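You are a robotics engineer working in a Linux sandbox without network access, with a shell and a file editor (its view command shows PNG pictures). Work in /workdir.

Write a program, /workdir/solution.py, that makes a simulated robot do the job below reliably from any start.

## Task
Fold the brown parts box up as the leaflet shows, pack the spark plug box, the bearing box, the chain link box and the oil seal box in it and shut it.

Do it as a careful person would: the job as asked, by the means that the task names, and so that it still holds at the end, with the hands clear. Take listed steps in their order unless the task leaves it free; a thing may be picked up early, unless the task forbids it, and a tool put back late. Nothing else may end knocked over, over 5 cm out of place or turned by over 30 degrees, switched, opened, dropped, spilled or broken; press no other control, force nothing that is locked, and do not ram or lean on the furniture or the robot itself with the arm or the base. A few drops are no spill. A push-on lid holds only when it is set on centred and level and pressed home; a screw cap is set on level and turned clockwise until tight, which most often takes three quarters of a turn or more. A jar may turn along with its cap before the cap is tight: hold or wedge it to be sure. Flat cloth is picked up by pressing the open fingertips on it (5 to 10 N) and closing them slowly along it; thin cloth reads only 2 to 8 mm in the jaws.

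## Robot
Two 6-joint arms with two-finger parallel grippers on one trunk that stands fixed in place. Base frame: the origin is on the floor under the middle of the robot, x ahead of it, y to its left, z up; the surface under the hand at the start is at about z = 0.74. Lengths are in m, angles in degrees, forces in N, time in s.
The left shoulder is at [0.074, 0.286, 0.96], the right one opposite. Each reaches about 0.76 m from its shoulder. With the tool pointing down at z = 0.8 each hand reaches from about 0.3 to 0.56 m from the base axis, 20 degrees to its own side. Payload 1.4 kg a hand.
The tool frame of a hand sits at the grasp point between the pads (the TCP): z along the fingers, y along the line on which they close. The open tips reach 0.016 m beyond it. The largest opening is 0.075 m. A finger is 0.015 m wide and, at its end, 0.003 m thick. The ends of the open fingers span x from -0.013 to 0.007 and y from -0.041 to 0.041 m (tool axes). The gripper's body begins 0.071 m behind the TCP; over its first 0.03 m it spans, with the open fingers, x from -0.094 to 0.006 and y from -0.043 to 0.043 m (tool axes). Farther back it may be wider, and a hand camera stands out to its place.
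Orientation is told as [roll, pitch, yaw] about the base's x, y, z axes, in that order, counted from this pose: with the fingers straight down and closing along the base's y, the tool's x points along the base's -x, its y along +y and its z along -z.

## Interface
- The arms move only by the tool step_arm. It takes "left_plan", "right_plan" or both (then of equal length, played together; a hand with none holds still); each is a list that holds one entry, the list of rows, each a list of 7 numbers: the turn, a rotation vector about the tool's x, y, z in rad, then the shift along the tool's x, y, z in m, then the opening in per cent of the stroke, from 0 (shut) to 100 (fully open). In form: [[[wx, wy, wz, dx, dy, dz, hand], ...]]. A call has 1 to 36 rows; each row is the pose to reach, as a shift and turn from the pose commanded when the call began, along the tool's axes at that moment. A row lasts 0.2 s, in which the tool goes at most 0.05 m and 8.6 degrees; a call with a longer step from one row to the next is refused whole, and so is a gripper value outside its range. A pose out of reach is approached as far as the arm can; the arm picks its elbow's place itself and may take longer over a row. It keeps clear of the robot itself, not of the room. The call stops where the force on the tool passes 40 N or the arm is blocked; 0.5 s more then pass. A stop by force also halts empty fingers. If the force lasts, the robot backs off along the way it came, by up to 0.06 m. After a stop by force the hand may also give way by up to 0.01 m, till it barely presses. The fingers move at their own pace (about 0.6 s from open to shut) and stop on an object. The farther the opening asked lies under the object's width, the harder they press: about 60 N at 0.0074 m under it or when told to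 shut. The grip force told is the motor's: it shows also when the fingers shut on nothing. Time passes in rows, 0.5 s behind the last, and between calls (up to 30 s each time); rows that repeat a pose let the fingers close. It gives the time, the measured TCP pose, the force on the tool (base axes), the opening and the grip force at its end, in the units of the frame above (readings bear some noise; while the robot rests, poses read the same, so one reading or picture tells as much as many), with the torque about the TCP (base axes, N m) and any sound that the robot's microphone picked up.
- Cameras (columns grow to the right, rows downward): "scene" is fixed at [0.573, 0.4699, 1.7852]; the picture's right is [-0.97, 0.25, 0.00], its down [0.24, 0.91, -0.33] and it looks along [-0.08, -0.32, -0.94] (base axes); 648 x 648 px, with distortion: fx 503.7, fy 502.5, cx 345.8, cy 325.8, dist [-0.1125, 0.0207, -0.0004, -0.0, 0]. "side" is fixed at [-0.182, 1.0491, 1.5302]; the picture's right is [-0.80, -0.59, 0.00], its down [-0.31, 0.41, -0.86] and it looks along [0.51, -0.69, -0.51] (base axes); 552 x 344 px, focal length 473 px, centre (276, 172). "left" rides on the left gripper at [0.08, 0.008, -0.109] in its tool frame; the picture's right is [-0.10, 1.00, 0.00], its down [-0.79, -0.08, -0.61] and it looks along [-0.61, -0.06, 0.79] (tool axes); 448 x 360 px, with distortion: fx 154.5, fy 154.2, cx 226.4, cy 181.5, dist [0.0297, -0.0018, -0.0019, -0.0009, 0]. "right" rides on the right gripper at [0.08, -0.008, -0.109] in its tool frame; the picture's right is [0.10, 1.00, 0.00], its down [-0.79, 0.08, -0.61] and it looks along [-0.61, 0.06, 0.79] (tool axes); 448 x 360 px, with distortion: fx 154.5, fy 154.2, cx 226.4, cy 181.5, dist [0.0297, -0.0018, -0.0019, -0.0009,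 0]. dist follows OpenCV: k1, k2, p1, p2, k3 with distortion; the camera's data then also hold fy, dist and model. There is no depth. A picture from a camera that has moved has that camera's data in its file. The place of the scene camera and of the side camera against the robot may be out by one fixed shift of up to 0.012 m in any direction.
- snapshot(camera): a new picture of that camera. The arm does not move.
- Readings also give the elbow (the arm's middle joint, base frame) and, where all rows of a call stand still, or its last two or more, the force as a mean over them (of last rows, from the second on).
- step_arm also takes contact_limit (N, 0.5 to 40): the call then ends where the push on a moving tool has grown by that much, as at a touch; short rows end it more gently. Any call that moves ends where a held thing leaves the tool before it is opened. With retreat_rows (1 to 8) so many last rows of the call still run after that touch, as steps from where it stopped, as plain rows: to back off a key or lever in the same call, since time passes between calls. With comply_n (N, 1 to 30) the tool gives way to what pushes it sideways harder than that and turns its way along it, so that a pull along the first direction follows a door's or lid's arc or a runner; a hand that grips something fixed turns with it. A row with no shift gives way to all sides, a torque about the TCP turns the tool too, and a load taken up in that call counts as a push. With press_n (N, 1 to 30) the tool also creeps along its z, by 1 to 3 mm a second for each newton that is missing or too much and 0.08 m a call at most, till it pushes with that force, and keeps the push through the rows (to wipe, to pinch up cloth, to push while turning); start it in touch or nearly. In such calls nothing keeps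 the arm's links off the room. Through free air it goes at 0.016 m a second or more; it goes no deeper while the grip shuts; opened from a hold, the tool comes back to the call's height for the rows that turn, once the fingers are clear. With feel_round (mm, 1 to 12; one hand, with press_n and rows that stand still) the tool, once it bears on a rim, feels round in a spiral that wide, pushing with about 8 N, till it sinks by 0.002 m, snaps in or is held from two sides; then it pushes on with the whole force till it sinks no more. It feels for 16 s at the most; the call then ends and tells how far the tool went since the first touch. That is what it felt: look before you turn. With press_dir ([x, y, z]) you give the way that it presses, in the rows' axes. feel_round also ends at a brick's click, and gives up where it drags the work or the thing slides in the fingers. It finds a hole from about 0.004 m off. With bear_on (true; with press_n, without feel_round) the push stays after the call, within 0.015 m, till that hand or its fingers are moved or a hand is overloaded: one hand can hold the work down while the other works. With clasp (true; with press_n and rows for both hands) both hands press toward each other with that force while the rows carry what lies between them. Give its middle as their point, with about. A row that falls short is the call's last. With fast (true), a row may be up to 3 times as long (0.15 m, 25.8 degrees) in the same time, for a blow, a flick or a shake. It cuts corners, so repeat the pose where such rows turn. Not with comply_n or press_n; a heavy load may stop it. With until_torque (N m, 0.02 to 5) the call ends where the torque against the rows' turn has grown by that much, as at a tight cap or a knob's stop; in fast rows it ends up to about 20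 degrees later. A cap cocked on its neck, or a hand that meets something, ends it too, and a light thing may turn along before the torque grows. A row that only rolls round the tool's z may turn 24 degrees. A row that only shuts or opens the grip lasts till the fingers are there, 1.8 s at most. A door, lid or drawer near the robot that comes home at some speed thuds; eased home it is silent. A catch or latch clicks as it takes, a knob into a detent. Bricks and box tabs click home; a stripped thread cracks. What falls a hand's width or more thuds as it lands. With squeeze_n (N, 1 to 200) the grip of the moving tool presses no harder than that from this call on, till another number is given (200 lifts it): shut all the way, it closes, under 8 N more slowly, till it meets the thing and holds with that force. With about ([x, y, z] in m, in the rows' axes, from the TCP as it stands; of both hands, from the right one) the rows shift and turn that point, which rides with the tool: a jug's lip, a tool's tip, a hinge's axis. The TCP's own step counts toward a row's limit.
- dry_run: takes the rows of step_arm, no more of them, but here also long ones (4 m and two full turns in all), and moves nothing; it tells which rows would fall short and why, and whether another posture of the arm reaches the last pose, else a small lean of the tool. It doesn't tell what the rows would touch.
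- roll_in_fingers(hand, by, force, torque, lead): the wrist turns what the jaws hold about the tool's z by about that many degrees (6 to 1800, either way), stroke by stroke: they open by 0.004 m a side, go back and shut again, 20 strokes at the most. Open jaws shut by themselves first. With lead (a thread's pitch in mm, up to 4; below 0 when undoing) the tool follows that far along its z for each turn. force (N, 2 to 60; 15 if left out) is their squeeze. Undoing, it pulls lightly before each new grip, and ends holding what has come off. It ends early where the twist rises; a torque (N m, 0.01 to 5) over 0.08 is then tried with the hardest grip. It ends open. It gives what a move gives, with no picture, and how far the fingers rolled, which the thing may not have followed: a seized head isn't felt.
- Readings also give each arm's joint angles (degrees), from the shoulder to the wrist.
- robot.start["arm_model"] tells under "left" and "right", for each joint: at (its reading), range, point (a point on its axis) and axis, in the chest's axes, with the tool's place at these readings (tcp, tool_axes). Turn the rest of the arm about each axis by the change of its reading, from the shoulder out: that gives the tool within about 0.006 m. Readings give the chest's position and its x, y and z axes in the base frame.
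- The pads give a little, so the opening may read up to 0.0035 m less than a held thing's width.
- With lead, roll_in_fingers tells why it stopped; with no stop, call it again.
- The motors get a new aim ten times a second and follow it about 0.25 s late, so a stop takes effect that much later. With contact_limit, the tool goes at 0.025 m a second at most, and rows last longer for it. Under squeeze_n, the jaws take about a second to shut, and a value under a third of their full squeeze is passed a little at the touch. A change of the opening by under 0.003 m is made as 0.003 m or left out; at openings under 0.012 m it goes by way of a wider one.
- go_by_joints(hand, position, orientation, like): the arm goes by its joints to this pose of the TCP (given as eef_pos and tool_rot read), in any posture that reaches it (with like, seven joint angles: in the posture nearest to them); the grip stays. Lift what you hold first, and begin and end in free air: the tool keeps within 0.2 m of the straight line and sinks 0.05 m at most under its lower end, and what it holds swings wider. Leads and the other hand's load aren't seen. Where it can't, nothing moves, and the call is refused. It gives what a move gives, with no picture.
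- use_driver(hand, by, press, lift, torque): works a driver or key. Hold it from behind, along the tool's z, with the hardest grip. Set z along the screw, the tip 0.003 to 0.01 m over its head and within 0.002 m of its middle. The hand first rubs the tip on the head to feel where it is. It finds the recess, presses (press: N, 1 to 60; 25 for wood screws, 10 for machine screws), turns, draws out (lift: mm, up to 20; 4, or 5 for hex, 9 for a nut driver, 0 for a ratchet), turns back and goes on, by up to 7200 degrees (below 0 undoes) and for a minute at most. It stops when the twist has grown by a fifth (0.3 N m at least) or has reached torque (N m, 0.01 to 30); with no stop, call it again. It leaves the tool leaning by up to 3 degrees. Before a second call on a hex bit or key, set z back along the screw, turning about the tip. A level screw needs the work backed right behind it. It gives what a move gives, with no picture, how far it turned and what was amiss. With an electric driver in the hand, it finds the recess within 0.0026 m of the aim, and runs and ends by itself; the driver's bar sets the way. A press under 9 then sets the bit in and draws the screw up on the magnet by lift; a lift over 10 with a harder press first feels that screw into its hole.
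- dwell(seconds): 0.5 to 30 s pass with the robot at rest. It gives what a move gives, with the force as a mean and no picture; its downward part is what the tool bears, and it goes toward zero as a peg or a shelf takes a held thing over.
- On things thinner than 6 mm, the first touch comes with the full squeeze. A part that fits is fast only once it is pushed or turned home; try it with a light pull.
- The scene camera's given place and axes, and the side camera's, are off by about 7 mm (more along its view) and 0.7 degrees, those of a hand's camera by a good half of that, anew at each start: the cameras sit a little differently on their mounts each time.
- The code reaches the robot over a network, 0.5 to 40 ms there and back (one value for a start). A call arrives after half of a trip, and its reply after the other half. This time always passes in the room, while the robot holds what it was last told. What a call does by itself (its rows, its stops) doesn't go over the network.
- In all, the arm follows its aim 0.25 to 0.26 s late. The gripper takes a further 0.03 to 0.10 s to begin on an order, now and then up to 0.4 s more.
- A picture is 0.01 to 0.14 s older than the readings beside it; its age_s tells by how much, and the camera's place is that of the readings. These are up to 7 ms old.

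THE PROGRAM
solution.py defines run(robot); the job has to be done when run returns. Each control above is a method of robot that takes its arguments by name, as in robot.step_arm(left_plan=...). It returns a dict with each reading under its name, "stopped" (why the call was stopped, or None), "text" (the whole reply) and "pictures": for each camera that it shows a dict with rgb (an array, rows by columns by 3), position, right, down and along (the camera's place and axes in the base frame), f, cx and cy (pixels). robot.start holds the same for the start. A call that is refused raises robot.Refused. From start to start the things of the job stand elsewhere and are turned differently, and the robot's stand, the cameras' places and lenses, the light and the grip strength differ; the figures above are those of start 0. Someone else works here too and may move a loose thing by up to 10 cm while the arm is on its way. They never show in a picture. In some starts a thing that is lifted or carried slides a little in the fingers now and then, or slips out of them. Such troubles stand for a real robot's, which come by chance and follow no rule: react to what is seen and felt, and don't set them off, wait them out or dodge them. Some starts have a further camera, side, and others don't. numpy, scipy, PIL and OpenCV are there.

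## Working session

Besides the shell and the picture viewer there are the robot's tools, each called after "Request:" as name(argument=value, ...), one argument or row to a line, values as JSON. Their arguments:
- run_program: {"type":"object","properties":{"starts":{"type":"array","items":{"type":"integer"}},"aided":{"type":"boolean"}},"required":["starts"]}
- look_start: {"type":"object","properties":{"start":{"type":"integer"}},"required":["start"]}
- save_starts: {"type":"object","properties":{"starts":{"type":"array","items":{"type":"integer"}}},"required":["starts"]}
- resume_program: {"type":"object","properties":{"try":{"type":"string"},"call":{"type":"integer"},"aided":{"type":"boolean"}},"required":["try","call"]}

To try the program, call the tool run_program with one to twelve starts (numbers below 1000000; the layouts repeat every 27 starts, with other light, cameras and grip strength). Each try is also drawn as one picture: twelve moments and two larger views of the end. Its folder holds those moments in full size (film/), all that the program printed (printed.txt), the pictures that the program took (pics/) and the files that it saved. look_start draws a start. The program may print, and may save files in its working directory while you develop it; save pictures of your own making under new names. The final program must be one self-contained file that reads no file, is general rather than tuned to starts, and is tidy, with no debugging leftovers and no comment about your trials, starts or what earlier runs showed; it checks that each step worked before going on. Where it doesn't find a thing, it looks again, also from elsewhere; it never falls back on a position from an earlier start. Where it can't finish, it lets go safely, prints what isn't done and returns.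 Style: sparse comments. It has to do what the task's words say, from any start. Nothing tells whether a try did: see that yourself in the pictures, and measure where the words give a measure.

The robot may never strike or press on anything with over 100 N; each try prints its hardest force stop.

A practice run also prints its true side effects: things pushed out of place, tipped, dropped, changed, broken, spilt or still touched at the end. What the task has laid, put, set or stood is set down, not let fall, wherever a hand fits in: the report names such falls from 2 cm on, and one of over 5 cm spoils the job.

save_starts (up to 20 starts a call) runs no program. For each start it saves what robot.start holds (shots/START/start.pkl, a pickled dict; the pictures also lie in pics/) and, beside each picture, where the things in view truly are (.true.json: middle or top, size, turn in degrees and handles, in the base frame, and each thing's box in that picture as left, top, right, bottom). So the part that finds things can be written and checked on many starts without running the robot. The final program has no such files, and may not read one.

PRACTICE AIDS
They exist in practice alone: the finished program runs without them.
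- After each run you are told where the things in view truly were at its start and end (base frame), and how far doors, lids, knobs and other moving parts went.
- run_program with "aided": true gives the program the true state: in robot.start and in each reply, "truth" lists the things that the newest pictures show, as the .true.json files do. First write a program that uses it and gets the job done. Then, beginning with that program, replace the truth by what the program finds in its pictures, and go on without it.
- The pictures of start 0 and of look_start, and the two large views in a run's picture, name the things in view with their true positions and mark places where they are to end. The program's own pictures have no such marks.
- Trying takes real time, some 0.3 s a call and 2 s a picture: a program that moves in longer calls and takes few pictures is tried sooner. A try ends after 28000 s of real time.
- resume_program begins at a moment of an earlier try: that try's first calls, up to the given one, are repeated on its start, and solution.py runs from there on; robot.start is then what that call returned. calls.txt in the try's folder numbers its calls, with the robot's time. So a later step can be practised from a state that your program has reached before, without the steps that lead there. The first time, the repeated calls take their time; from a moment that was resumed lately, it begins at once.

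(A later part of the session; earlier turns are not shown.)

```bash
cd /workdir; cat src/a_geom.py src/b_card.py src/c_arm.py
```

```text
"""Folds the parts box, packs the four small boxes into it and shuts it.

Lengths are in mm, angles in degrees, forces in N. The box frame has its origin on the table
under the middle of the bottom panel, x toward the right side, y toward the lid and z up.
"""
import itertools
import re
from collections import Counter
from contextlib import suppress

import cv2
import numpy as np
from scipy.optimize import least_squares, minimize
from scipy.spatial.transform import Rotation

LEFT, RIGHT = -1, 1
TABLE = 740.0
DOWN = np.diag([-1.0, 1.0, -1.0])
X, Y, Z = np.eye(3)


class Failed(Exception):
    pass


def vec(*a):
    return np.array(a, float)


def norm(v):
    return np.linalg.norm(v, axis=-1)


def unit(v):
    v = np.asarray(v, float)
    return v / (norm(v)[..., None] + 1e-12)


def cross(a, b):
    return a[..., [1, 2, 0]] * b[..., [2, 0, 1]] - a[..., [2, 0, 1]] * b[..., [1, 2, 0]]


def sin(deg):
    return np.sin(np.radians(deg))


def cos(deg):
    return np.cos(np.radians(deg))


def wrap(deg, period=360):
    return (deg + period / 2) % period - period / 2


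def rot(axis, deg=1.0):
    return cv2.Rodrigues(np.asarray(axis, float) * np.radians(deg))[0]


def rotvec(R):
    return np.degrees(Rotation.from_matrix(R).as_rotvec())


def pose(R=None, p=(0, 0, 0)):
    T = np.eye(4)
    if R is not None:
        T[:3, :3] = R
    T[:3, 3] = p
    return T


def flat_pose(x, y, yaw, z=TABLE):
    return pose(rot(Z, yaw), (x, y, z))


def yaw_of(T):
    return np.degrees(np.arctan2(T[1, 0], T[0, 0]))


def inv(T):
    return pose(T[:3, :3].T, -T[:3, :3].T @ T[:3, 3])


def apply(T, p):
    return np.asarray(p, float) @ T[:3, :3].T + T[:3, 3]


def turn_about(axis, point, deg):
    R = rot(axis, deg)
    return pose(R, point - R @ point)


def nudge(x):
    return pose(rot(x[:3]), x[3:6])


def blend(A, B, t):
    R = A[:3, :3] @ rot(rotvec(A[:3, :3].T @ B[:3, :3]), t)
    return pose(R, A[:3, 3] + t * (B[:3, 3] - A[:3, 3]))


def nearest_rotation(M):
    u, _, v = np.linalg.svd(np.array(M, float))
    return u @ v


def facing(fingers, camera):
    """Tool axes with the fingers along one direction and the camera's side toward the other."""
    z = unit(fingers)
    x = unit(camera - np.dot(camera, z) * z)
    return np.array([x, cross(z, x), z]).T
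from a_geom import *  # build: drop

THICK = 3.0
MID = THICK / 2


def mirrored(half):
    return half + [(-x, y) for x, y in half[::-1]]


def blank():
    """Per panel: parent, a point of its hinge, the way it lies from there, and its flat outline."""
    panels = {
        "bottom": (None, (0, 0), (0, 0), mirrored([(96.5, -71.6), (96.5, 71.6)])),
        "front": ("bottom", (0, -71.6), (0, -1), mirrored([(96, -122.7), (96, -71.6)])),
        "top": ("front", (0, -122.7), (0, -1), mirrored([(92, -129.4), (92, -122.7)])),
        "inner": ("top", (0, -129.4), (0, -1), mirrored([(90, -180), (92, -129.4)])),
        "back": ("bottom", (0, 71.6), (0, 1), mirrored([(96, 71.6), (96, 122.7)])),
        "lid": ("back", (0, 122.7), (0, 1), mirrored([(92.5, 122.7), (92.5, 255.1)])),
        "flap": ("lid", (0, 255.1), (0, 1), mirrored([(87, 255.1), (77, 301)])),
    }
    sided = {
        "side": ("bottom", (96.5, 0), (1, 0), [(96.5, -68.2), (148, -68.2), (148, 68.2), (96.5, 68.2)]),
        "front ear": ("side", (122, -68.2), (0, -1), [(100, -129), (135, -129), (145, -112), (145, -68.2), (100, -68.2)]),
        "back ear": ("side", (122, 68.2), (0, 1), [(100, 68.2), (146, 68.2), (146, 110), (136, 127.5), (100, 127.5)]),
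        "wing": ("lid", (92.5, 190), (1, 0), [(92.5, 127), (106, 134), (121, 152), (135, 177), (135, 234), (92.5, 250)]),
    }
    for s in (LEFT, RIGHT):
        for name, (parent, at, way, outline) in sided.items():
            panels[name, s] = ((parent, s) if parent in sided else parent, (s * at[0], at[1]),
                               (s * way[0], way[1]), [(s * x, y) for x, y in outline[::s]])
    return panels


PANELS = blank()
HINGES = [name for name in PANELS if name != "bottom"]


def hinge(name):
    _, at, way, _ = PANELS[name]
    return cross(vec(*way, 0), Z), vec(*at, MID)


def fold(angles):
    """Where each panel lies in the box frame, as a motion from its place in the flat blank."""
    T, angles = {"bottom": np.eye(4)}, {"top": angles.get("inner", 0), **angles}
    for name in HINGES:
        T[name] = T[PANELS[name][0]] @ turn_about(*hinge(name), angles.get(name, 0.0))
    return T


def on_card(angles, name, x, y, off=0.0):
    """A point of a panel, given in the flat blank, so far off its outer face."""
    return apply(fold(angles)[name], (x, y, -off))


def beyond(outline, points):
    """How far points lie outside a convex outline that runs anticlockwise."""
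    corners = np.array(outline, float)
    along = unit(np.roll(corners, -1, 0) - corners)
    normals = np.c_[along[:, 1], -along[:, 0]]
    return (points[..., :2] @ normals.T - (normals * corners).sum(1)).max(-1)


def slab_gap(spheres, T, outline, low, high):
    p = apply(inv(T), spheres[:, :3])
    off = np.maximum(low - p[:, 2], p[:, 2] - high)
    return (np.hypot(beyond(outline, p).clip(0), off.clip(0)) - spheres[:, 3]).min()
from b_card import *  # build: drop

JOINTS = [0, 1, 3, 4, 5, 6]
STIFFNESS = vec(350, 350, 300, 50, 20, 15) * 1000 * np.pi / 180
FRICTION = vec(0.08, 0.27, 0.12, 0.6, 0.6, 0.6)
STROKE = 75.0
TIP = vec(2, 0, 16)


def beads(*capsules):
    return np.array([[*p, r] for a, b, r in capsules for p in np.linspace(a, b, 2 + int(norm(vec(*a) - b) / r))])


FINGER = beads(((3, 0, 10), (-4, 0, -10), 7), ((-8, 0, -16), (-14, 0, -28), 14), ((-20, 0, -38), (-32, 0, -52), 22),
               ((-5, 0, -40), (-8, 0, -60), 18))
HAND = beads(((-55, 0, -58), (-60, 0, -60), 22), ((-43, 0, -105), (-43, 0, -165), 32),
             *[((-80, y, -86), (-8, y, -86), 17) for y in (-29, 0, 29)],
             ((-15, 0, -150), (85, 0, -132), 7), ((92, 0, -124), (93, 0, -126), 21))


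def camera_pose(data):
    return pose(nearest_rotation([data["right"], data["down"], data["along"]]).T, 1000 * vec(*data["position"]))


class Arm:
    def __init__(self, start, side):
        self.side = side
        self.name = "left" if side == LEFT else "right"
        model = start["arm_model"][self.name]
        chest = 1000 * vec(*start["chest position"])
        self.at = np.array(model["at"])[JOINTS]
        self.low, self.high = np.array(model["range"])[JOINTS].T + [[4], [-4]]
        self.low[2], self.high[2] = 24, 160
        self.points = 1000 * np.array(model["point"])[JOINTS] + chest
        self.axes = unit(np.array(model["axis"])[JOINTS])
        self.tool = pose(nearest_rotation(model["tool_axes"]).T, 1000 * vec(*model["tcp"]) + chest)
        self.offset, self.shift = np.zeros(6), np.zeros(3)
        self.q = np.array(start[self.name + "_joint angles"])[JOINTS]
        self.read(start)
        self.settle()
        self.opening, self.load = self.width, 0
        self.told_mount = self.mount = inv(self.reading) @ camera_pose(start["pictures"][self.name])

    def read(self, reply):
        n = self.name
        R = Rotation.from_euler("xyz", reply[n + "_tool_rot"], degrees=True).as_matrix() @ DOWN
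        self.reading = pose(R, 1000 * vec(*reply[n + "_eef_pos"]))
        self.q = np.array(reply[n + "_joint angles"])[JOINTS]
        self.width = 1000 * reply[n + "_width"]
        self.force = vec(*reply[n + "_force"])
        self.torque = 1000 * vec(*reply[n + "_wrist_torque"])

    def settle(self, q=None):
        self.aim = self.goal = self.q if q is None else q
        self.drag, self.push = np.zeros(6), np.zeros(3)

    def chain(self, q):
        T, points, axes = np.eye(4), [], []
        for p, a, d in zip(self.points, self.axes, q - self.at):
            points.append(apply(T, p))
            axes.append(T[:3, :3] @ a)
            T = T @ turn_about(a, p, d)
        return T @ self.tool, np.array(points), np.array(axes)

    def fk(self, q):
        return self.chain(q)[0]

    def jacobian(self, q, tip=TIP):
        """The true tool pose at these motor angles, and how the tip shifts and turns with each."""
        T, points, axes = self.chain(q + self.offset)
        return pose(None, self.shift) @ T, np.radians(cross(axes, apply(T, tip) - points)).T, axes.T

    @property
    def now(self):
        return self.jacobian(self.q)[0]

    def tip(self, tip=TIP):
        return apply(self.now, tip)

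    def bulk(self, q, opening=0.0):
        """Spheres (x, y, z, radius) that cover the arm."""
        T, points, axes = self.chain(q + self.offset)
        _, shoulder, elbow, wrist, knuckle, _ = points
        crook = elbow + 55 * cross(unit(wrist - elbow), axes[2])
        links = beads((shoulder, elbow, 45), (crook, wrist, 40), (wrist - 15 * axes[3], wrist + 15 * axes[3], 36),
                      (wrist, knuckle, 32), (knuckle, knuckle - 34 * axes[4], 34))
        hand = np.vstack([FINGER + (0, opening / 2, 0, 0), FINGER - (0, opening / 2, 0, 0), HAND, (*TIP, self.load)])
        return np.vstack([np.c_[apply(T, hand[:, :3]), hand[:, 3]], links]) + [*self.shift, 0]

    def solve(self, point, R, tip=TIP, q=None):
        """Motor angles that bring the tip to the point; the tool leans off R where the joints need it."""
        q = np.clip(self.goal if q is None else q, self.low, self.high)
        for _ in range(60):
            T, Jp, Jr = self.jacobian(q, tip)
            miss = point - apply(T, tip)
            J = np.vstack([Jp, 0.15 * Jr])
            e = np.r_[miss, 0.15 * rotvec(R @ T[:3, :3].T)]
            free = np.ones(6, bool)
            for _ in range(3):
                A = J * free
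                step = np.linalg.solve(A.T @ A + 0.004 * np.eye(6), A.T @ e)
                stuck = free & (((q >= self.high) & (step > 0)) | ((q <= self.low) & (step < 0)))
                if not stuck.any():
                    break
                free &= ~stuck
            size = np.abs(step).max()
            q = np.clip(q + step * min(1, 15 / (size + 1e-9)), self.low, self.high)
            if size < 0.02:
                break
        T = self.jacobian(q)[0]
        return q, norm(point - apply(T, tip)), norm(rotvec(R @ T[:3, :3].T))

    def spring(self, q, force, tip):
        """How far the joints' aim has to lie beyond q for the tip to push with that force."""
        return np.degrees(self.jacobian(q, tip)[1].T @ force) / STIFFNESS

    def lacking(self, way, direction):
        """The further push along a direction that would bring the tip to its place."""
        give = direction @ self.jacobian(self.q, way.tip)[1] @ self.spring(self.q, direction, way.tip)
        return direction @ (way.point - self.tip(way.tip)) / give


def gap(a, b):
    return (norm(a[:, None, :3] - b[:, :3]) - a[:, 3:] - b[:, 3]).min()


class Way:
    """A place for a fingertip in the base frame, with the push it is to give there."""

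    def __init__(self, point, R, tip=TIP, opening=None, push=(0, 0, 0), speed=150):
        self.point, self.R, self.tip, self.opening = vec(*point), R, vec(*tip), opening
        self.push, self.speed = vec(*push), speed

    def moved(self, by):
        return Way(self.point + by, self.R, self.tip, self.opening)

    def backed(self, by):
        return self.moved(-by * self.R[:, 2])


class Rig:
    def __init__(self, robot):
        self.robot = robot
        self.arms = {s: Arm(robot.start, s) for s in (LEFT, RIGHT)}
        self.text, self.clicks = "", 0

    def call(self, control, **arguments):
        try:
            reply = getattr(self.robot, control)(**arguments)
        except self.robot.Refused as refusal:
            for arm in self.arms.values():
                arm.settle()
            raise Failed(f"{control} was refused: {refusal}")
        if "left_eef_pos" in reply:
            self.text = reply["text"]
            self.clicks += sum(line.count("click") for line in self.text.splitlines() if line.startswith("heard"))
            for arm in self.arms.values():
                arm.read(reply)
        return reply

    def wait(self, seconds):
        self.call("dwell", seconds=seconds)

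    def jump(self, side, q):
        arm = self.arms[side]
        T = arm.fk(q)
        self.call("go_by_joints", hand=arm.name, position=(T[:3, 3] / 1000).tolist(),
                  orientation=Rotation.from_matrix(T[:3, :3] @ DOWN).as_euler("xyz", degrees=True).tolist(),
                  like=np.insert(q, 2, 0).tolist())
        arm.settle(q)

    def plan(self, side, ways):
        """For each way, rows of (goal, drag, push, aim, opening) that lead the arm there."""
        arm = self.arms[side]
        q, drag, push, aim, opening = arm.goal, arm.drag, arm.push, arm.aim, arm.opening
        legs = []
        for way in ways:
            rows = []
            legs.append(rows)
            end, miss, _ = arm.solve(way.point, way.R, way.tip, q)
            if miss > 6:
                raise Failed(f"the {arm.name} hand can't reach {np.round(way.point)}")
            A, B = (arm.jacobian(k)[0] @ pose(None, way.tip) for k in (q, end))
            if (way.opening or 0) > opening:
                opening = min(max(opening, arm.width), way.opening)
            push0, opening0 = push, opening
            opening1 = opening if way.opening is None else way.opening
            steps = max(norm(B[:3, 3] - A[:3, 3]) / (0.2 * way.speed), norm(rotvec(A[:3, :3].T @ B[:3, :3])) / 6,
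                        norm(way.push - push) / 6, abs(opening1 - opening) / 25, 1)
            for t in np.linspace(0, 1, int(np.ceil(steps)) + 1)[1:]:
                T = blend(A, B, t)
                last, q = q, end if t == 1 else arm.solve(T[:3, 3], T[:3, :3], way.tip, q)[0]
                drag = np.clip(drag + 3 * (q - last), -FRICTION, FRICTION)
                push, opening = push0 + t * (way.push - push0), opening0 + t * (opening1 - opening0)
                before, aim = aim, np.clip(q + drag + arm.spring(q, push, way.tip), arm.low - 3, arm.high + 3)
                D = inv(arm.fk(before)) @ arm.fk(aim)
                parts = int(max(norm(D[:3, 3]) / 45, norm(rotvec(D[:3, :3])) / 8)) + 1
                rows += [(q, drag, push, before + (aim - before) * (k + 1) / parts, opening) for k in range(parts)]
        return legs

    def play(self, plans, **options):
        plans = {s: rows for s, rows in plans.items() if rows}
        length = max(map(len, plans.values()), default=0)
        queue = [{s: rows[min(i, len(rows) - 1)] for s, rows in plans.items()} for i in range(length)]
        standing = {s: (arm.goal, arm.drag, arm.push, arm.aim, arm.opening) for s, arm in self.arms.items()}
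        for _ in range(length + 3):
            if not queue:
                break
            batch, queue = queue[:36], queue[36:]
            arguments = dict(options)
            for s in batch[0]:
                arm = self.arms[s]
                back, steps = inv(arm.fk(arm.aim)), []
                for row in batch:
                    arm.goal, arm.drag, arm.push, arm.aim, arm.opening = row[s]
                    D = back @ arm.fk(arm.aim)
                    steps.append([*np.radians(rotvec(D[:3, :3])).tolist(), *(D[:3, 3] / 1000).tolist(),
                                  float(np.clip(100 * arm.opening / STROKE, 0, 100))])
                arguments[arm.name + "_plan"] = [steps]
            stopped = self.call("step_arm", **arguments)["stopped"]
            if stopped or "out of reach" in self.text:
                for s in self.arms if stopped else plans:
                    self.arms[s].settle()
                if "left the tool" not in (stopped or ""):
                    raise Failed(f"the arm stopped: {stopped or 'out of reach'}")
                if self.arms[RIGHT].load:
                    self.arms[RIGHT].load = 0
                    raise Failed("the small box has slipped out")
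                # Card that slides out of the jaws stops both arms, and they take up their ways again.
                rest = [{**standing, **row} for row in batch[int(re.search(r"row (\d+)", stopped)[1]) - 1:] + queue]
                queue = [{s: (*row[:3], (row[3] + self.arms[s].q) / 2, row[4]) for s, row in rest[0].items()}] + rest

    def move(self, ways, **options):
        plans = {s: self.plan(s, w) for s, w in ways.items()}
        if len({len(legs) for legs in plans.values()}) == 1:
            for legs in zip(*plans.values()):
                n = max(map(len, legs))
                for rows in legs:
                    rows[:] = [rows[i * len(rows) // n] for i in range(n)]
        self.play({s: sum(legs, []) for s, legs in plans.items()}, **options)

    def room(self, spheres):
        """How much room the spheres have toward the table and the robot's stand."""
        x, _, z, r = spheres.T
        return min((z - r).min() - TABLE, np.maximum(x - r - 165, z - r - 880).min())

    def route(self, side, way):
        """The shortest clear path through the joints, by way of raised and drawn-back places."""
        arm, other = self.arms[side], self.arms[-side]
        others, opening = other.bulk(other.q, other.width), max(arm.opening, way.opening or 0)
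        end, miss, _ = arm.solve(way.point, way.R, way.tip)
        if miss > 6:
            raise Failed(f"the {arm.name} hand can't reach {np.round(way.point)}")

        def room(q):
            spheres = arm.bulk(q, opening)
            return min(self.room(spheres), gap(spheres, others) - 15)

        def stops(q):
            T = arm.jacobian(q)[0]
            shifts = [-60 * T[:3, 2], 60 * Z, 130 * Z, 60 * Z - 90 * T[:3, 2], (0, -side * 90, 100), (-40, -side * 150, 140)]
            return [q] + [arm.solve(apply(T, TIP) + d, T[:3, :3], TIP, q)[0] for d in shifts]

        def length(path):
            return np.abs(np.diff(path, axis=0) * (3, 3, 2, 1, 1, 0.7)).max(1).sum()

        def shortfall(path, limit):
            worst, done, total = 0, 0, length(path)
            for a, b in zip(path, path[1:]):
                step = length([a, b])
                for t in np.linspace(0, 1, int(step / 6) + 2)[1:]:
                    wanted = min(25, first + (done + t * step) / 3, last + (total - done - t * step) / 3)
                    worst = max(worst, wanted - room(a + t * (b - a)))
                    if worst >= limit:
                        return worst
                done += step
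            return worst

        first, last = room(arm.goal) - 3, room(end) - 3
        best, least = None, np.inf
        for path in sorted(([arm.goal, a, b, end] for a in stops(arm.goal) for b in stops(end)), key=length):
            short = shortfall(path, least)
            if short < least:
                best, least = path, short
            if least == 0:
                break
        self.least = least  # build: drop
        if least > 25:
            raise Failed(f"no clear way for the {arm.name} hand")
        return best

    def travel(self, side, way, **options):
        arm, rows = self.arms[side], []
        path, aim = self.route(side, way), arm.aim
        opening = arm.opening if way.opening is None else way.opening
        for a, b in zip(path, path[1:]):
            drag = np.clip(3 * (b - a), -FRICTION, FRICTION)
            while np.abs(b - a).max() > 1e-6:
                step = b + drag - aim
                pace = norm(arm.jacobian(aim)[1] @ step) / 36, norm(arm.jacobian(aim)[2] @ step) / 7, np.abs(step).max() / 9
                aim = aim + step / max(1, *pace)
                rows.append((aim - drag, drag, np.zeros(3), aim, opening))
                if max(pace) <= 1:
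                    break
        self.play({side: rows or [(arm.goal, arm.drag, arm.push, aim, opening)]}, **options)
```

```bash
cd /workdir; cat src/f_bench.py src/g_place.py
```

```text
from e_table import *  # build: drop

BOTH = (LEFT, RIGHT)
AHEAD = rot(Z, -90)
SWING = {"side": (0, 120), "front ear": (-50, 130), "back ear": (-50, 130), "front": (0, 96),
         "inner": (-4, 95), "back": (0, 96), "lid": (-10, 96), "wing": (-6, 130), "flap": (-6, 110)}
VIEWS = [(30, 20, 120, 10, 10, 0), (0, 20, 110, 30, 10, 80), (20, 40, 100, 40, 25, 0), (40, 70, 80, 5, 30, 0),
         (10, 110, 80, 25, 20, 30), (0, -10, 80, 8, 0, 70), (30, 0, 80, 30, 10, -25)]


def hand(side, out=0, back=0, turn=0):
    """Fingers down, the hand leaning out to its own side and back toward the robot, its camera turned outward."""
    return facing((-side * np.tan(np.radians(out)), np.tan(np.radians(back)), -1), rot(Z, side * turn) @ -Y)


def outside(*distances):
    d = np.stack(np.broadcast_arrays(*distances), -1)
    return norm(d.clip(0)) + d.max(-1).clip(None, 0)


def block_gap(T, size, points):
    x, y, z = np.moveaxis(apply(inv(T), points), -1, 0)
    return outside(np.abs(x) - size[0] / 2, np.abs(y) - size[1] / 2, np.where(z > size[2], z - size[2], -99))


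def apart(A, B):
    """How far the box's walls lie apart in two of its poses."""
    return norm(A[:2, 3] - B[:2, 3]) + 2 * abs(wrap(yaw_of(A) - yaw_of(B)))


def merits(pictures, B, angles):
    return vec(*[(agreement([picture], B, angles) - 0.35).sum() for picture in pictures])


def scan(pictures, B, angles, name):
    """The angle of a hinge that the pictures bear out best."""
    def best(trials):
        return max(trials, key=lambda a: merits(pictures, B, {**angles, name: a}).sum() - min(1.5, abs(a - angles[name]) / 12))

    coarse = best([angles[name], *range(*SWING[name if name in SWING else name[0]], 5)])
    return best(coarse + np.arange(-3, 4, 1.5))


def fit_box(pictures, B, angles, unsure, loose):
    """The box's pose and angles from a rough pose; the unsure hinges are searched all through their swing."""
    for picture in pictures:
        picture.correct(np.zeros(6))
    B, _ = align(pictures[:1], B, angles, (2, 5), reaches=(5, 3, 2))
    for picture in pictures[1:]:
        align([picture], B, angles, reaches=(6, 3))
        near, change = merits([picture], B, angles), picture.change
        picture.correct(np.zeros(6))
        align([picture], B, angles, reaches=(20, 12, 6, 3))
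        if merits([picture], B, angles) < near:
            picture.correct(change)
    B, angles = align(pictures, B, angles, (1, 2), dict.fromkeys(loose, 2), (4, 2))
    for name in unsure * min(2, len(unsure)):
        angles[name] = scan(pictures, B, angles, name)
    B, angles = align(pictures, B, angles, (1, 2), dict.fromkeys(unsure, 1.5), (3, 2))
    return merits(pictures, B, angles).clip(0).sum(), B, angles


class Bench(Rig):
    """What is known of the table: the box's pose B and its hinges' angles, and the things round it."""

    def __init__(self, robot):
        super().__init__(robot)
        self.angles, self.fixed, self.packed = {name: 0.0 for name in HINGES if name != "top"}, set(), set()
        data = robot.start["pictures"]["scene"]
        self.scene, self.casts = camera_pose(data), {}
        picture = self.picture(data=data)
        self.find_blank(picture)
        self.survey(picture)

    def find_blank(self, picture):
        self.B, _ = find_card(picture, flat_pose(450, 150, 0), self.angles, (200, 280), 180)

    def way(self, point, R, tip=TIP, opening=None, push=(0, 0, 0), speed=150):
        """A way given in the box frame."""
        turn = self.B[:3, :3]
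        return Way(apply(self.B, point), turn @ R, tip, opening, turn @ vec(*push), speed)

    def go(self, side, *ways, **options):
        self.move({side: ways}, **options)

    def here(self, side, tip=TIP):
        return apply(inv(self.B), self.arms[side].tip(tip))

    def park(self, *sides, farther=0):
        for s in sides:
            way = Way((240 - farther / 3, -s * (350 + farther), 950), AHEAD @ hand(s, 0, 0, 20))
            if norm(self.arms[s].tip() - way.point) > 25:
                self.travel(s, way)

    def picture(self, side=None, data=None):
        """A picture from one hand's camera or else the scene camera, with the robot masked."""
        own = self.arms.get(side)
        camera = own.name if own else "scene"
        data = data or self.call("snapshot", camera=camera)["pictures"][camera]
        picture = Picture(data, own.now @ own.mount, (1.5, 3), own.tip()) if own else Picture(data, self.scene, (0.02, 0.5))
        picture.cast = self.casts.get(side, 0)
        for arm in self.arms.values():
            if arm is not own:
                picture.hide_spheres(arm.bulk(arm.q, arm.width))
        if own:
            for part in (finger_points(own.width, (-1,)), finger_points(own.width, (1,)), corners((-94, -60, -105), (6, 60, -68))):
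                picture.hide_hull(apply(own.now, part))
        return picture

    def look(self, *sides, expect=None):
        return self.locate([self.picture(side) for side in (None, *sides)], expect)

    def locate(self, pictures, expect=None, span=(120, 40)):
        """Finds the box anew; expect holds the likely angles of the hinges that have moved."""
        angles, unsure = {**self.angles, **(expect or {})}, list(expect or ())
        loose = [name for name, angle in angles.items() if angle and name not in self.fixed]
        fits = [fit_box(pictures, self.B, angles, unsure, loose)]
        found, _ = find_card(pictures[0], self.B, fits[0][2], *span)
        if apart(found, fits[0][1]) > 7:
            fits.append(fit_box(pictures, found, angles, unsure, loose))
        merit, B, angles = max(fits, key=lambda fit: fit[0])
        if merit < 15:
            raise Failed("the box isn't seen")
        self.B, self.angles = B, angles
        return pictures

    def survey(self, picture):
        """Finds the things round the box in a scene picture."""
        self.edge, self.rag = find_table_edge(picture), find_rag(picture)
        self.leaflet, _ = find_leaflet(picture)
        seen = picture.robot.copy()
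        for name, T in fold(self.angles).items():
            picture.hide_hull(apply(self.B @ T, [(x, y, 0) for x, y in PANELS[name][3]]))
        self.board, _ = find_board(picture)
        picture.robot = seen
        found = {name: find_item(picture, name, self.floor) for name in ITEMS if name not in self.packed}
        self.items = {name: item for name, item in found.items() if item}

    def floor(self, x, y):
        point = vec(x, y, TABLE)
        if block_gap(self.board, (*BOARD, BOARD_THICK), point) < 0:
            return TABLE + BOARD_THICK
        return TABLE + THICK * (beyond(PANELS["bottom"][3], apply(inv(self.B), point)) < 0)

    def clearance(self, points):
        x, y, z = np.moveaxis(apply(inv(self.leaflet), points), -1, 0)
        gaps = [outside(z * sin(LEAFLET_LEAN) - x * cos(LEAFLET_LEAN), np.abs(y) - LEAFLET[1] / 2, z - LEAFLET[0]),
                norm(points - self.rag[:3]) - self.rag[3], block_gap(self.board, (*BOARD, BOARD_THICK), points)]
        return np.min(gaps + [block_gap(T, size, points) for T, size in self.items.values()], 0)

    def room(self, spheres):
        card = [slab_gap(spheres, self.B @ T, PANELS[name][3], 0, THICK) for name, T in fold(self.angles).items()]
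        return min(super().room(spheres), (self.clearance(spheres[:, :3]) - spheres[:, 3]).min(), *card)

    def sight(self, side):
        """The hand camera's picture of the blank with its true pose fitted, if the blank shows well in it."""
        picture = self.picture(side)
        picture.shift_by(self.B @ inv(find_card(picture, self.B, self.angles, 60, 12)[0]))
        picture.slack = (8, 40)
        align([picture], self.B, self.angles, reaches=(14, 9, 5, 3, 2))
        clear = agreement([picture], self.B, self.angles)
        return picture if len(clear) > 80 and clear.mean() > 0.42 else None

    def fit_arms(self, sights, seen):
        """Fits the joints' offsets and the blank's place to sights (side, joint angles, camera pose in the box frame)."""
        def misses(u):
            self.B, rows = flat_pose(*u[:3]), [(u[:3] - (*seen[:2, 3], yaw_of(seen))) / (20, 20, 2)]
            for s, own in zip(BOTH, u[3:].reshape(2, 9)):
                self.arms[s].offset, self.arms[s].shift = own[:6], own[6:]
                rows.append(own / np.repeat((3, 12), (6, 3)))
            for s, q, camera in sights:
                arm = self.arms[s]
                E = inv(pose(None, arm.shift) @ arm.fk(q + arm.offset) @ arm.mount) @ self.B @ camera
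                E = arm.mount @ E @ inv(arm.mount)
                rows += [1.2 * rotvec(E[:3, :3]), 0.7 * (apply(E, TIP) - TIP)]
            return np.concatenate(rows)

        u = np.r_[self.B[:2, 3], yaw_of(seen) + wrap(yaw_of(self.B) - yaw_of(seen)),
                  *[np.r_[self.arms[s].offset, self.arms[s].shift] for s in BOTH]]
        misses(least_squares(misses, u, loss="soft_l1", f_scale=1.5, max_nfev=12).x)

    def fit_scene(self, picture, B):
        """Fits the scene camera's pose to the flat blank, which truly lies at B."""
        picture.believed, picture.slack = camera_pose(picture.data), (0.7, 15)
        picture.shift_by(B @ inv(self.B))
        align([picture], B, self.angles, reaches=(8, 5, 3, 2, 2))
        self.scene, self.B = picture.T, B
        self.casts[None] = picture.cast = colour_cast(picture, B)
        self.survey(picture)

    def calibrate(self, views):
        """Measures how the hands and the scene camera truly lie, by looking at the flat blank."""
        self.park(*BOTH)
        self.look()
        seen, sights = self.B, []
        before = [(arm, arm.offset, arm.shift) for arm in self.arms.values()]
        for s in BOTH:
            arm, shots = self.arms[s], []
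            for x, y, z, *posture in views:
                middle = np.minimum(self.B[:3, 3], (470, 170 - s * 60, TABLE))
                way = Way(middle + AHEAD @ (s * x, y, z), AHEAD @ hand(s, *posture), opening=STROKE)
                q, miss, _ = arm.solve(way.point, way.R)
                if miss > 3 or self.room(arm.bulk(q, STROKE)) < 20:
                    continue
                self.travel(s, way)
                picture = self.sight(s)
                if picture:
                    shots.append((picture.data, arm.width))
                    self.casts[s] = colour_cast(picture, self.B)
                    sights.append((s, arm.q, inv(self.B) @ picture.T))
                    if len(shots) in (1, 3, 6):
                        arm.mount = fit_mount(arm.told_mount, shots)
                    self.fit_arms(sights, seen)
            self.park(s)
        fitted, self.B = self.B, seen
        picture, = self.look()
        if apart(self.B, seen) > 4 or min(sum(sight[0] == s for sight in sights) for s in BOTH) < len(views) / 2:
            for arm, offset, shift in before:
                arm.offset, arm.shift = offset, shift
            raise Failed("the blank wasn't seen well, or has moved")
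        self.fit_scene(picture, fitted)
from f_bench import *  # build: drop

# The left hand leads, because the board with the small boxes is in the right one's way.
LEAD, HELP = LEFT, RIGHT
TCP = vec(0, 0, 0)
TOOL = np.vstack([FINGER, HAND, (-43, 0, -205, 50)])


def probes(sides, *postures):
    """Postures (x toward the hand's own side, y, z, its lean, weight) that a piece of work asks of these hands."""
    return [(s, (s * x, y, z), hand(s, *lean), weight) for s in sides for x, y, z, lean, weight in postures]


class Mover(Bench):
    """Finds a place where the hands can do a piece of work on the box, and slides the box there."""

    def card_spheres(self, margin):
        points = carry(frames_of(np.eye(4), self.angles), RIM_PANEL, RIM)[::4]
        return np.c_[points, np.full(len(points), margin)]

    def crowding(self, places, spheres, hands=False):
        """For each place (x, y, yaw), how badly these spheres of the box frame would lack room."""
        x, y, yaw = np.array(places, float).T[..., None]
        a, b, z, r = spheres.T
        points = np.dstack(np.broadcast_arrays(x + a * cos(yaw) - b * sin(yaw), y + a * sin(yaw) + b * cos(yaw), z + TABLE))
        body = np.maximum(points[..., 0] - 175, points[..., 2] - 890) if hands else np.inf
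        return (r - np.minimum(self.clearance(points), body)).max(1).clip(0)

    def strain(self, place, work, starts):
        """How far the hands would have to lean off their postures with the box at this place."""
        B, total = flat_pose(*place), 0
        for i, (side, point, R, weight) in enumerate(work):
            starts[i], miss, lean = self.arms[side].solve(apply(B, point), B[:3, :3] @ R, TIP, starts.get(i))
            total += miss ** 2 + weight * (lean / 3) ** 2
        return total

    def better_place(self, work, slack):
        """The place where the hands take these postures best, unless the present one is nearly as good."""
        tools = np.vstack([np.c_[(TOOL[:, :3] - TIP) @ R.T + point, TOOL[:, 3] + 6] for _, point, R, _ in work])
        card, starts = self.card_spheres(14), {}

        def costs(places, allowed=0):
            x, y, yaw = places.T
            lack = (self.crowding(places, card) - allowed, self.crowding(places, tools, True) - allowed, self.edge + 62 - allowed - x)
            return (np.clip(lack, 0, None) ** 2).sum(0) / 4 + (wrap(yaw + 90) / 10) ** 2 + (y / 100) ** 2 + ((x - 390) / 80) ** 2

        here = np.array([[*self.B[:2, 3], yaw_of(self.B)]])
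        least, best = costs(here, 7)[0] + self.strain(here[0], work, starts) - slack, None
        for x in range(280, 520, 15):
            for yaw in (-90, -80, -100, -70, -110, -60, -120):
                places = np.array([(x, y, yaw) for y in range(-20, 300, 8)], float)
                cheap = costs(places) if least > ((yaw + 90) / 10) ** 2 else vec(least)
                if cheap.min() < least:
                    total = cheap.min() + self.strain(places[cheap.argmin()], work, starts)
                    if total < least:
                        least, best = total, places[cheap.argmin()]
        return best

    def track_to(self, place):
        """Places through which the box slides to the given one, clear of what lies round it."""
        start = vec(*self.B[:2, 3], place[2] - wrap(place[2] - yaw_of(self.B)))
        line = np.linspace(start, place, int(max(norm((place - start) * (1, 1, 3.5)) / 25, 1)) + 1)
        grid = np.array(list(itertools.product(np.arange(-120, 121, 10.0), repeat=2)))
        card, hops = self.card_spheres(45), norm(grid[:, None] - grid) ** 2
        cost, came = np.where(norm(grid) == 0, 0, np.inf), []
        for x, y, yaw in line[1:]:
            places = np.c_[grid + (x, y), np.full(len(grid), yaw)]
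            came.append((cost + hops).argmin(1))
            lack = self.crowding(places, card)
            cost = (cost + hops).min(1) + lack ** 2 + 30 * (lack - 31).clip(0) ** 2 + 5 * (self.edge + 50 - places[:, 0]).clip(0) ** 2
        k = norm(grid).argmin()
        for point, source in zip(line[:0:-1], came[::-1]):
            point[:2] += grid[k]
            k = source[k]
        return line

    def drag(self, track):
        """Slides the flat blank along the first part of a track, under a fingertip of each hand."""
        track = track[np.abs(track[:, 2] - track[0, 2]) <= 50]
        across = rot(Z, -track[:, 2].mean()) @ Y
        R, spots = {s: AHEAD @ hand(s, 15, 10) for s in BOTH}, {}
        for s in BOTH:
            spots[s] = THICK * Z + min((-s * r * across for r in (120, 110, 85)),
                                       key=lambda p: max(-8, min(beyond(panel[3], p) for panel in PANELS.values())))

        def at(s, place, up=0, **options):
            return Way(apply(flat_pose(*place), spots[s]) + up * Z, R[s], **options)

        for s in BOTH:
            self.travel(s, at(s, track[0], 60, opening=0))
        self.stay(*BOTH)
        self.move({s: [at(s, track[0], 10), at(s, track[0], speed=40), at(s, track[0], push=-10 * Z)] for s in BOTH})
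        pull = dict.fromkeys(BOTH, 8)
        for s in BOTH:
            spots[s][2] = self.here(s)[2]
        for a, b in zip(track, track[1:]):
            ahead = {s: unit(at(s, b).point - at(s, a).point) for s in BOTH}
            self.move({s: [at(s, b, push=pull[s] * ahead[s] - 8 * Z, speed=100)] for s in BOTH})
            pull = {s: np.clip(pull[s] + 0.7 * self.arms[s].lacking(at(s, b), ahead[s]), 2, 16) for s in BOTH}
        self.move({s: [at(s, b, push=pull[s] * ahead[s] - 8 * Z), at(s, b, push=-8 * Z), at(s, b), at(s, b, 70)] for s in BOTH})
        self.B = flat_pose(*track[-1])
        self.look(*BOTH)

    def stay(self, *sides):
        """Looks once more before the hands come down."""
        before = self.B
        self.look(*sides)
        if apart(before, self.B) > 20:
            raise Failed("the box has moved")

    def take_wall(self, R):
        """Grips a side wall from above, and gives the point that is held."""
        grip = vec(LEAD * 96.5, 0, 39 if self.packed else 31.5)
        self.park(HELP)
        self.travel(LEAD, self.way(grip + 65 * Z, R, TCP, 32))
        self.stay(LEAD)
        wall = turn_about(*hinge(("side", LEAD)), self.angles["side", LEAD] - 90)
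        self.go(LEAD, *[self.way(apply(wall, grip + up * Z), wall[:3, :3] @ R, TCP, speed=100) for up in (40, 0)])
        self.go(LEAD, *[self.way(grip, R, TCP, 0)] * 5, squeeze_n=30)
        if not 0.8 < self.arms[LEAD].width < 7:
            raise Failed("the side wall isn't in the fingers")
        return grip

    def leave_wall(self, grip, R):
        self.go(LEAD, *[self.way(grip + up * Z, R, TCP, 30) for up in (0, 0, 70)], squeeze_n=200)

    def shift(self, track):
        R, ways = hand(LEAD, 0, 8), []
        grip = self.take_wall(R)
        for place in track[1:]:
            self.B = flat_pose(*place)
            ways.append(self.way(grip, R, TCP, speed=100))
        self.go(LEAD, *ways)
        self.leave_wall(grip, R)
        self.look(LEAD)

    def place(self, work, slack=8):
        """Brings the box to where the hands can take these postures; tells whether it had to be moved."""
        for strokes in range(9):
            goal = self.better_place(work, slack + 2 * strokes)
            if goal is None:
                return strokes > 0
            if self.angles["side", LEAD] > 60:
                self.shift(self.track_to(goal))
            else:
                self.drag(self.track_to(goal))
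        raise Failed("the box won't go to its place")
```

```bash
cd /workdir; cat src/h_fold.py src/j_run.py
```

```text
from g_place import *  # build: drop

between = np.interp
FRONT_WORK = [*probes(BOTH, (160, 0, 3, (8,), 3), (158, 0, 10, (28, 6), 1), (10, 0, 3, (22, 10), 0.3), (110, -120, 20, (32, 15, -10), 0.5)),
              *probes([LEAD], (55, -195, 20, (16, 16, 90), 1), (55, -40, 20, (16, 3, 90), 3), (55, -68, 10, (16, -14, 90), 1),
                      (96, 0, 15, (0, -3), 1)),
              *probes([HELP], (39, 22, 3, (23, 3, 30), 0.5))]
BACK_WORK = [*probes(BOTH, (110, 125, 20, (32,), 0.5), (55, 80, 33, (8,), 0.5), (35, -30, 3, (18, 10), 0.3)),
             *probes([LEAD], (96, 0, 15, (0, 40), 1), (96, 35, 65, (0, -10), 1), (150, 205, 20, (48, 12), 0.3)),
             *probes([RIGHT], (-55, 22, 10, (20, 0, 90), 3), (-35, -32, 10, (20, 0, 90), 3))]


def touch(angles, name, x, y, R, tip=TIP, opening=0):
    """Where the tip is when the fingers touch a panel's outer face at (x, y), and the way they push."""
    T = fold(angles)[name]
    point = apply(T, (x, y, 0))
    fingers = apply(inv(T), (finger_points(opening) - tip) @ R.T + point)
    return point - T[:3, 2] * fingers[beyond(PANELS[name][3], fingers) < 0.5, 2].max(initial=0), T[:3, 2]


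class Folder(Mover):
    """Puts the walls up. Each crease is bent well past its angle, because the card springs back."""

    def pushing(self, angles, name, x, y, R, force, gap=0, speed=70):
        point, normal = touch({**self.angles, **angles}, name, x, y, R)
        point -= gap * normal
        return self.way((*point[:2], max(point[2], 3)), R, opening=0, push=force * normal, speed=speed)

    def hold(self, side, spot, lean, force, inward=0):
        """One hand holds the box down while the other, already near its work, looks at it."""
        point, R = vec(side * spot[0], spot[1], THICK), hand(side, *lean)
        self.travel(side, self.way(point - 70 * R[:, 2], R, opening=0))
        self.stay(-side)
        self.go(side, self.way(point - 8 * R[:, 2], R), self.way(point, R, speed=40), self.way(point, R, push=-0.6 * force * Z))
        down = np.clip(1.6 * force - self.arms[side].force[2], 0.6 * force, 1.3 * force)
        self.go(side, *[self.way(point, R, push=(-side * k * inward, 0, -down)) for k in (0, 1)])

    def steer(self, side, *legs):
        """Moves along legs of ways, each shifted to make up for how far the tip had strayed."""
        shift = np.zeros(3)
        for ways in legs:
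            self.go(side, *[Way(way.point + shift, way.R, way.tip, way.opening, way.push, way.speed) for way in ways])
            shift += 0.7 * (ways[-1].point - self.arms[side].tip(ways[-1].tip))
            shift *= min(1, 14 / norm(shift))

    def back_off(self, side, by=85):
        T = self.arms[side].jacobian(self.arms[side].goal)[0]
        self.go(side, *[Way(apply(T, TIP) - d * T[:3, 2], T[:3, :3]) for d in (0, by)])

    def start_side(self, s):
        """Pries a flat side up by pushing hard on its edge, so that friction lifts it."""
        R, u, root = hand(s, 8), s * X, vec(s * 96.5, 0, 0)
        tip = TIP + (0, 15 * np.sign(R[:, 1] @ u), 0)

        def at(reach, up, push=(0, 0, 0), speed=150):
            return self.way(root + reach * u + up * Z, R, tip, 30, push, speed)

        self.go(s, at(61, 20), at(60, 6, speed=50), at(60, 0, -7 * Z, 25), at(51.5, 0, -7 * u - 4 * Z, 20), at(51.5, 0, -3 * u - 12 * Z))
        z = self.here(s, tip)[2]
        ways = [at(51.5, z, -26 * u - 14 * Z)]
        for a in range(0, 41, 5):
            push = -26 * min(1, 1.3 - a / 70) * (u * cos(a / 2) + Z * sin(a / 2)) + min(2.5, a / 5) * (Z * cos(a) - u * sin(a))
            ways.append(at(51.5 * cos(a), z + 51.5 * sin(a), push, 20))
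        self.go(s, *ways)
        x, _, z = self.here(s, tip) - root
        self.go(s, at(s * x, z), at(s * x + 4, z + 2), at(62, 0.7 * z))

    def fold_side(self, name):
        s, R = name[1], hand(name[1], 28, 6)
        self.place(FRONT_WORK)
        self.travel(s, self.way((s * 170, 0, 70), hand(s, 8), opening=30))
        self.hold(-s, (10, 0), (22, 10), 32, 8)
        for _ in range(3):
            if self.angles[name] < 9:
                self.start_side(s)
                self.look(s, expect={name: 15})
        if self.angles[name] < 9:
            raise Failed("the side won't come off the table")
        first = max(20, int(self.angles[name]))
        self.go(s, self.way((s * 160, 0, 22), R, opening=0), self.way((s * 156, 0, 8), R),
                *[self.pushing({name: a}, name, s * 138, 0, R, 4, speed=50) for a in (*range(first, 178, 10), 178)])
        self.wait(1.5)
        self.go(s, *[self.pushing({name: a}, name, s * 140, 0, R, 0) for a in (120, 100, 80, 65)], self.way((s * 140, 0, 80), R))
        self.back_off(-s)
        self.look(s, expect={name: 86, ("front ear", s): -35, ("back ear", s): -35})

    def fold_ear(self, name):
        s, front = name[1], name[0] == "front ear"

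        def at(a, force=1.2, speed=70):
            marks = (0, 45, 90, 150)
            R = hand(s, between(a, marks, (32, 20, 8, 3)))
            if front:
                R = hand(s, between(a, marks, (32, 25, 12, 5)), between(a, (0, 45, 110, 150), (15, 28, 28, 15)),
                         between(a, (0, 60, 120), (-10, -30, 0)))
            y = between(a, (30, 90), (120, 113))
            return self.pushing({name: a}, name, s * between(a, (30, 90), (113, 128)), -y if front else y, R, force, speed=speed)

        self.place(*((FRONT_WORK, 40) if front else (BACK_WORK,)))
        first = min(self.angles[name], 75) - 15
        self.travel(s, at(first, 0).backed(70))
        self.hold(-s, (35, 45 if front else -30), (18, 10), 16)
        self.steer(s, [at(first, 0, 120), *map(at, np.arange(first + 15, 110, 15))], *[[at(a)] for a in (115, 130, 145, 160, 160)])
        self.wait(3)
        self.note("ear", ("left" if s < 0 else "right",))  # build: drop
        ways = [at(a, 0, 100) for a in range(145, 60, -15)]
        self.go(s, *ways, ways[-1].moved(60 * Z))
        self.back_off(-s)
        self.look(s, expect={name: 88})

    def tip_over(self, name):
        """Tips the box on the hinge of a flat wall, so that the table gives the crease its first bend."""
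        sense, angle, R = (-1, 60, hand(LEAD, 0, -3)) if name == "front" else (1, 50, hand(LEAD, 0, 40))
        grip = self.take_wall(R)

        def at(a, down):
            T = turn_about(-sense * X, sense * 71.6 * Y, a)
            return self.way(apply(T, grip), T[:3, :3] @ R, TCP, push=-down * Z)

        self.go(LEAD, *[at(a, 3) for a in np.linspace(0, angle, 8)[1:]])
        self.wait(2)
        self.go(LEAD, *[at(a, 1) for a in np.linspace(angle, 0, 8)[1:]])
        self.leave_wall(grip, R)
        self.look(LEAD, expect={name: 16})
        if self.angles[name] < 8:
            raise Failed(f"the {name} wall stays flat")

    def square_sides(self):
        """Pushes both sides upright, so that the ears lie level under the front wall's top."""
        def at(s, a, force=0):
            return self.pushing({("side", s): a}, ("side", s), s * 138, 0, hand(s, 28, 6), force)

        for s in BOTH:
            self.travel(s, at(s, 62).moved(55 * Z))
        self.stay(*BOTH)
        self.move({s: [at(s, 62), at(s, 85, 1), *[at(s, 96, 3)] * 4, at(s, 66), at(s, 66).moved(55 * Z)] for s in BOTH})
        self.angles.update({("side", s): 88.0 for s in BOTH})

    def roll_front(self):
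        """Stands the front wall up, rolls it over the ears and pinches its tabs home."""
        s, x, R = LEAD, LEAD * 55, hand(LEAD, 16, 3, 90)

        def fingertip(opening, which=1):
            return TIP + (0, which * np.sign(R[1, 1]) * (opening / 2 + 0.7), 0)

        def edge(a, force=3, off=0, up=0):
            R, down = hand(s, 16, between(a, (40, 90), (16, 3)), 90), between(a, (15, 90), (12, 18))
            point = on_card({**self.angles, "front": a}, "inner", x, -184) + down * R[:, 2] + (0, -off - 1.5 - 0.12 * down, up)
            return self.way(point, R, opening=0, push=force * vec(0, 1, cos(a)), speed=70)

        def over(a, force):
            top, opening = between(a, (0, 40, 90), (0, 26, 72)), min(60, 10 + a)
            point, normal = touch({"front": 88, "top": top, "inner": a - top}, "inner", x, -167.4, R, fingertip(opening), opening)
            return self.way(point, R, fingertip(opening), opening, force * normal, 60)

        def astride(a, force=3, off=0, back=42, opening=STROKE):
            point = on_card({"front": a}, "front", x, -113, off)
            return self.way(point, hand(s, 16, back, 90), fingertip(opening, -1), opening, force * vec(0, sin(a), cos(a)), 70)

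        def down(a):
            along, normal = vec(0, sin(a), cos(a)), vec(0, cos(a), -sin(a))
            point = (x, -65, 53) + 44 * along - 1.5 * normal
            opening = np.clip(point[1] + 79, 12, 60)
            return self.way(point, R, fingertip(opening), opening, 4 * normal + 3 * along, 50)

        self.place(FRONT_WORK, 40)
        if self.angles["front"] < 8:
            self.tip_over("front")
        self.square_sides()
        bent, first = self.angles["inner"] > 25, self.angles["front"]
        self.travel(s, astride(first, 0, 10).backed(60) if bent else edge(first, 0, 12, 55))
        self.hold(HELP, (39, 22), (23, 3, 30), 28)
        if bent:
            self.go(s, astride(first, 0, 10).backed(35), astride(first, 0, 10), *map(astride, np.linspace(first, 90, 5)),
                    astride(90, back=25, opening=58), astride(90, back=8, opening=48))
        else:
            self.go(s, edge(first, 0, 12, 30), edge(first, 0, 12), *map(edge, np.linspace(first, 90, 9)))
            self.angles["front"] = 52.0
            self.go(s, *[over(a, 3) for a in (30, 45, 60, 60)])
            self.go(s, *[over(a, 4) for a in (75, 88, 88)], down(90))
        self.angles["inner"] = 52.0
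        for leg in ((105,), (120, 135), (150, 160), (170, 180)):
            self.go(s, *map(down, leg))
            self.spoil("roll", leg)  # build: drop
        for rock in (0, -8, -13, -17, 0, 8, -8, -15, -20):
            self.go(s, *[self.way((x, -68.5, 10), rot(X, rock) @ R, opening=0)] * 4)
            if self.clicks > 1:
                break
        log("   rock", rock)  # build: drop
        self.go(s, *[self.way((x, -68.5, 10), R, opening=opening) for opening in (0, 0, 0, 30, 30)], self.way((x, -68, 95), R))
        self.back_off(HELP)
        if self.clicks < 2:
            raise Failed("the front wall's tabs haven't clicked home")

    def seat_front(self):
        s, R, top = LEAD, hand(LEAD, 8, -6), vec(LEAD * 20, -66.5, 55)
        self.fixed = {"front", "inner", *itertools.product(("side", "front ear"), BOTH)}
        self.angles.update(dict.fromkeys(self.fixed, 90.0))
        self.park(HELP)
        self.travel(s, self.way(top + 45 * Z, R, opening=0))
        self.stay(s)
        self.go(s, self.way(top + 6 * Z, R), self.way(top, R, speed=40), *[self.way(top, R, push=-16 * Z)] * 2)
        self.back_off(s, 50)
        self.note("seated", ("left",))  # build: drop
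        self.seated = True

    def raise_back(self):
        s, R = LEAD, hand(LEAD, 48, 12)

        def at(a, force, lid=0, gap=0):
            return self.pushing({"back": a, "lid": lid}, ("wing", s), s * 116, 212, R, force, gap, 100)

        self.place(BACK_WORK, 30)
        if self.angles["back"] < 8:
            self.tip_over("back")
        outward = s * self.B[:3, 0]
        self.travel(s, at(self.angles["back"], 0, gap=6).moved(40 * outward + 50 * Z))
        self.hold(HELP, (35, -35), (22, 15, 45), 18)
        first = self.angles["back"]
        under = at(first, 0, gap=6)
        self.go(s, under.moved(32 * outward), under, *[at(a, 2.5) for a in np.linspace(first, 90, 9)], at(90, 2.5, 8))
        self.look(s, expect={"back": 88, "lid": 6})
        raised = self.angles["back"] > 70
        ways = [at(a, 0) for a in (80, 65, 50, 35)]
        self.go(s, *ways, ways[-1].moved(45 * outward))
        self.back_off(HELP)
        self.look(s, expect={"back": 35, "lid": 0})
        self.raised = raised
from i_shut import *  # build: drop

SIDE_NAMES = {LEFT: "left", RIGHT: "right"}


class Job(Packer):
    sighted = calibrated = seated = raised = False

    def first_sight(self):
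        self.park(*BOTH)
        picture = self.picture()
        self.find_blank(picture)
        self.fit_scene(picture, self.B)
        self.calibrate(VIEWS[:3])
        self.sighted = True

    def prepare(self):
        self.place(FRONT_WORK)
        self.calibrate(VIEWS)
        self.calibrated = True

    def steps(self):
        """Each step of the job: its name, whether it is done, the hinges it moves, and how it is done."""
        def bend(what, name, least, action):
            side = "" if name in SWING else SIDE_NAMES[name[1]] + " "
            return f"fold the {side}{what}", self.angles[name] > least, [name], action, name

        return [("find the blank", self.sighted, [], self.first_sight),
                ("lay the blank ready", self.calibrated, [], self.prepare),
                *[bend("side", ("side", s), 72, self.fold_side) for s in (LEAD, HELP)],
                *[bend("front ear", ("front ear", s), 74, self.fold_ear) for s in BOTH],
                ("lock the front wall", self.clicks > 1, ["front", "inner"], self.roll_front),
                ("press the front wall home", self.seated, [], self.seat_front),
                *[bend("back ear", ("back ear", s), 74, self.fold_ear) for s in BOTH],
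                ("raise the back wall", self.raised, ["back"], self.raise_back),
                *[(f"pack the {name}", name in self.packed, [], self.pack, name) for name in SLOTS],
                bend("lid's flap", "flap", 50, self.crease),
                *[bend("wing", ("wing", s), 82, self.crease) for s in (LEAD, HELP)],
                ("shut the lid", self.is_shut(), ["back", "lid", "flap"], self.shut)]

    def inspect(self, expect):
        """Looks at the box with the arms out of the way, and then with each hand from above."""
        pictures = self.locate([self.picture()], expect)
        for s in BOTH:
            way = self.way((s * 55, 0, 150), hand(s, 8, 5, 80), opening=STROKE)
            q, miss, _ = self.arms[s].solve(way.point, way.R)
            if self.sighted and miss < 3 and self.room(self.arms[s].bulk(q, STROKE)) > 20:
                self.travel(s, way)
                pictures.append(self.picture(s))
                self.park(s)
        return self.locate(pictures, {name: self.angles[name] for name in expect})

    def withdraw(self, side):
        """Puts back what the hand carries, lets go and draws back."""
        arm = self.arms[side]
        if arm.load:
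            self.travel(side, self.source.moved(90 * Z))
            self.set_down(self.source)
        arm.load = 0
        way = Way(arm.tip(), arm.now[:3, :3], speed=80)
        if way.point[2] < TABLE + 160:
            way.opening = arm.width + 14 if arm.width > arm.opening + 1.5 else None
            self.go(side, way, way, way.backed(45), way.backed(45).moved(45 * Z))
        self.go(side, Way(arm.tip(), arm.now[:3, :3]), squeeze_n=200)

    def clear_hands(self):
        for action, side in itertools.product((self.withdraw, self.park), (RIGHT, LEFT)):
            with suppress(Failed):
                action(side)

    def recover(self, hinges):
        for _ in range(3):
            self.clear_hands()
            with suppress(Failed):
                for s in BOTH:
                    self.jump(s, self.arms[s].goal)
                self.survey(self.inspect({name: self.angles[name] for name in hinges})[0])
                return self.note_packed()

    def work(self):
        """Does the first step that isn't done until all are; gives the names of those left undone."""
        tries = Counter()
        while True:
            left = [step for step in self.steps() if not step[1]]
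            if self.is_shut():
                return []
            if tries[left[0][0]] == 4:
                return [step[0] for step in left]
            name, _, hinges, action, *arguments = left[0]
            tries[name] += 1
            self.begin(name)  # build: drop
            try:
                action(*arguments)
            except Failed as trouble:
                print(f"{name}: {trouble}")
                self.recover(hinges)


def run(robot):
    job = Job(robot)
    undone = job.work()
    job.clear_hands()
    if undone:
        print("Not done:", "; ".join(undone))
```

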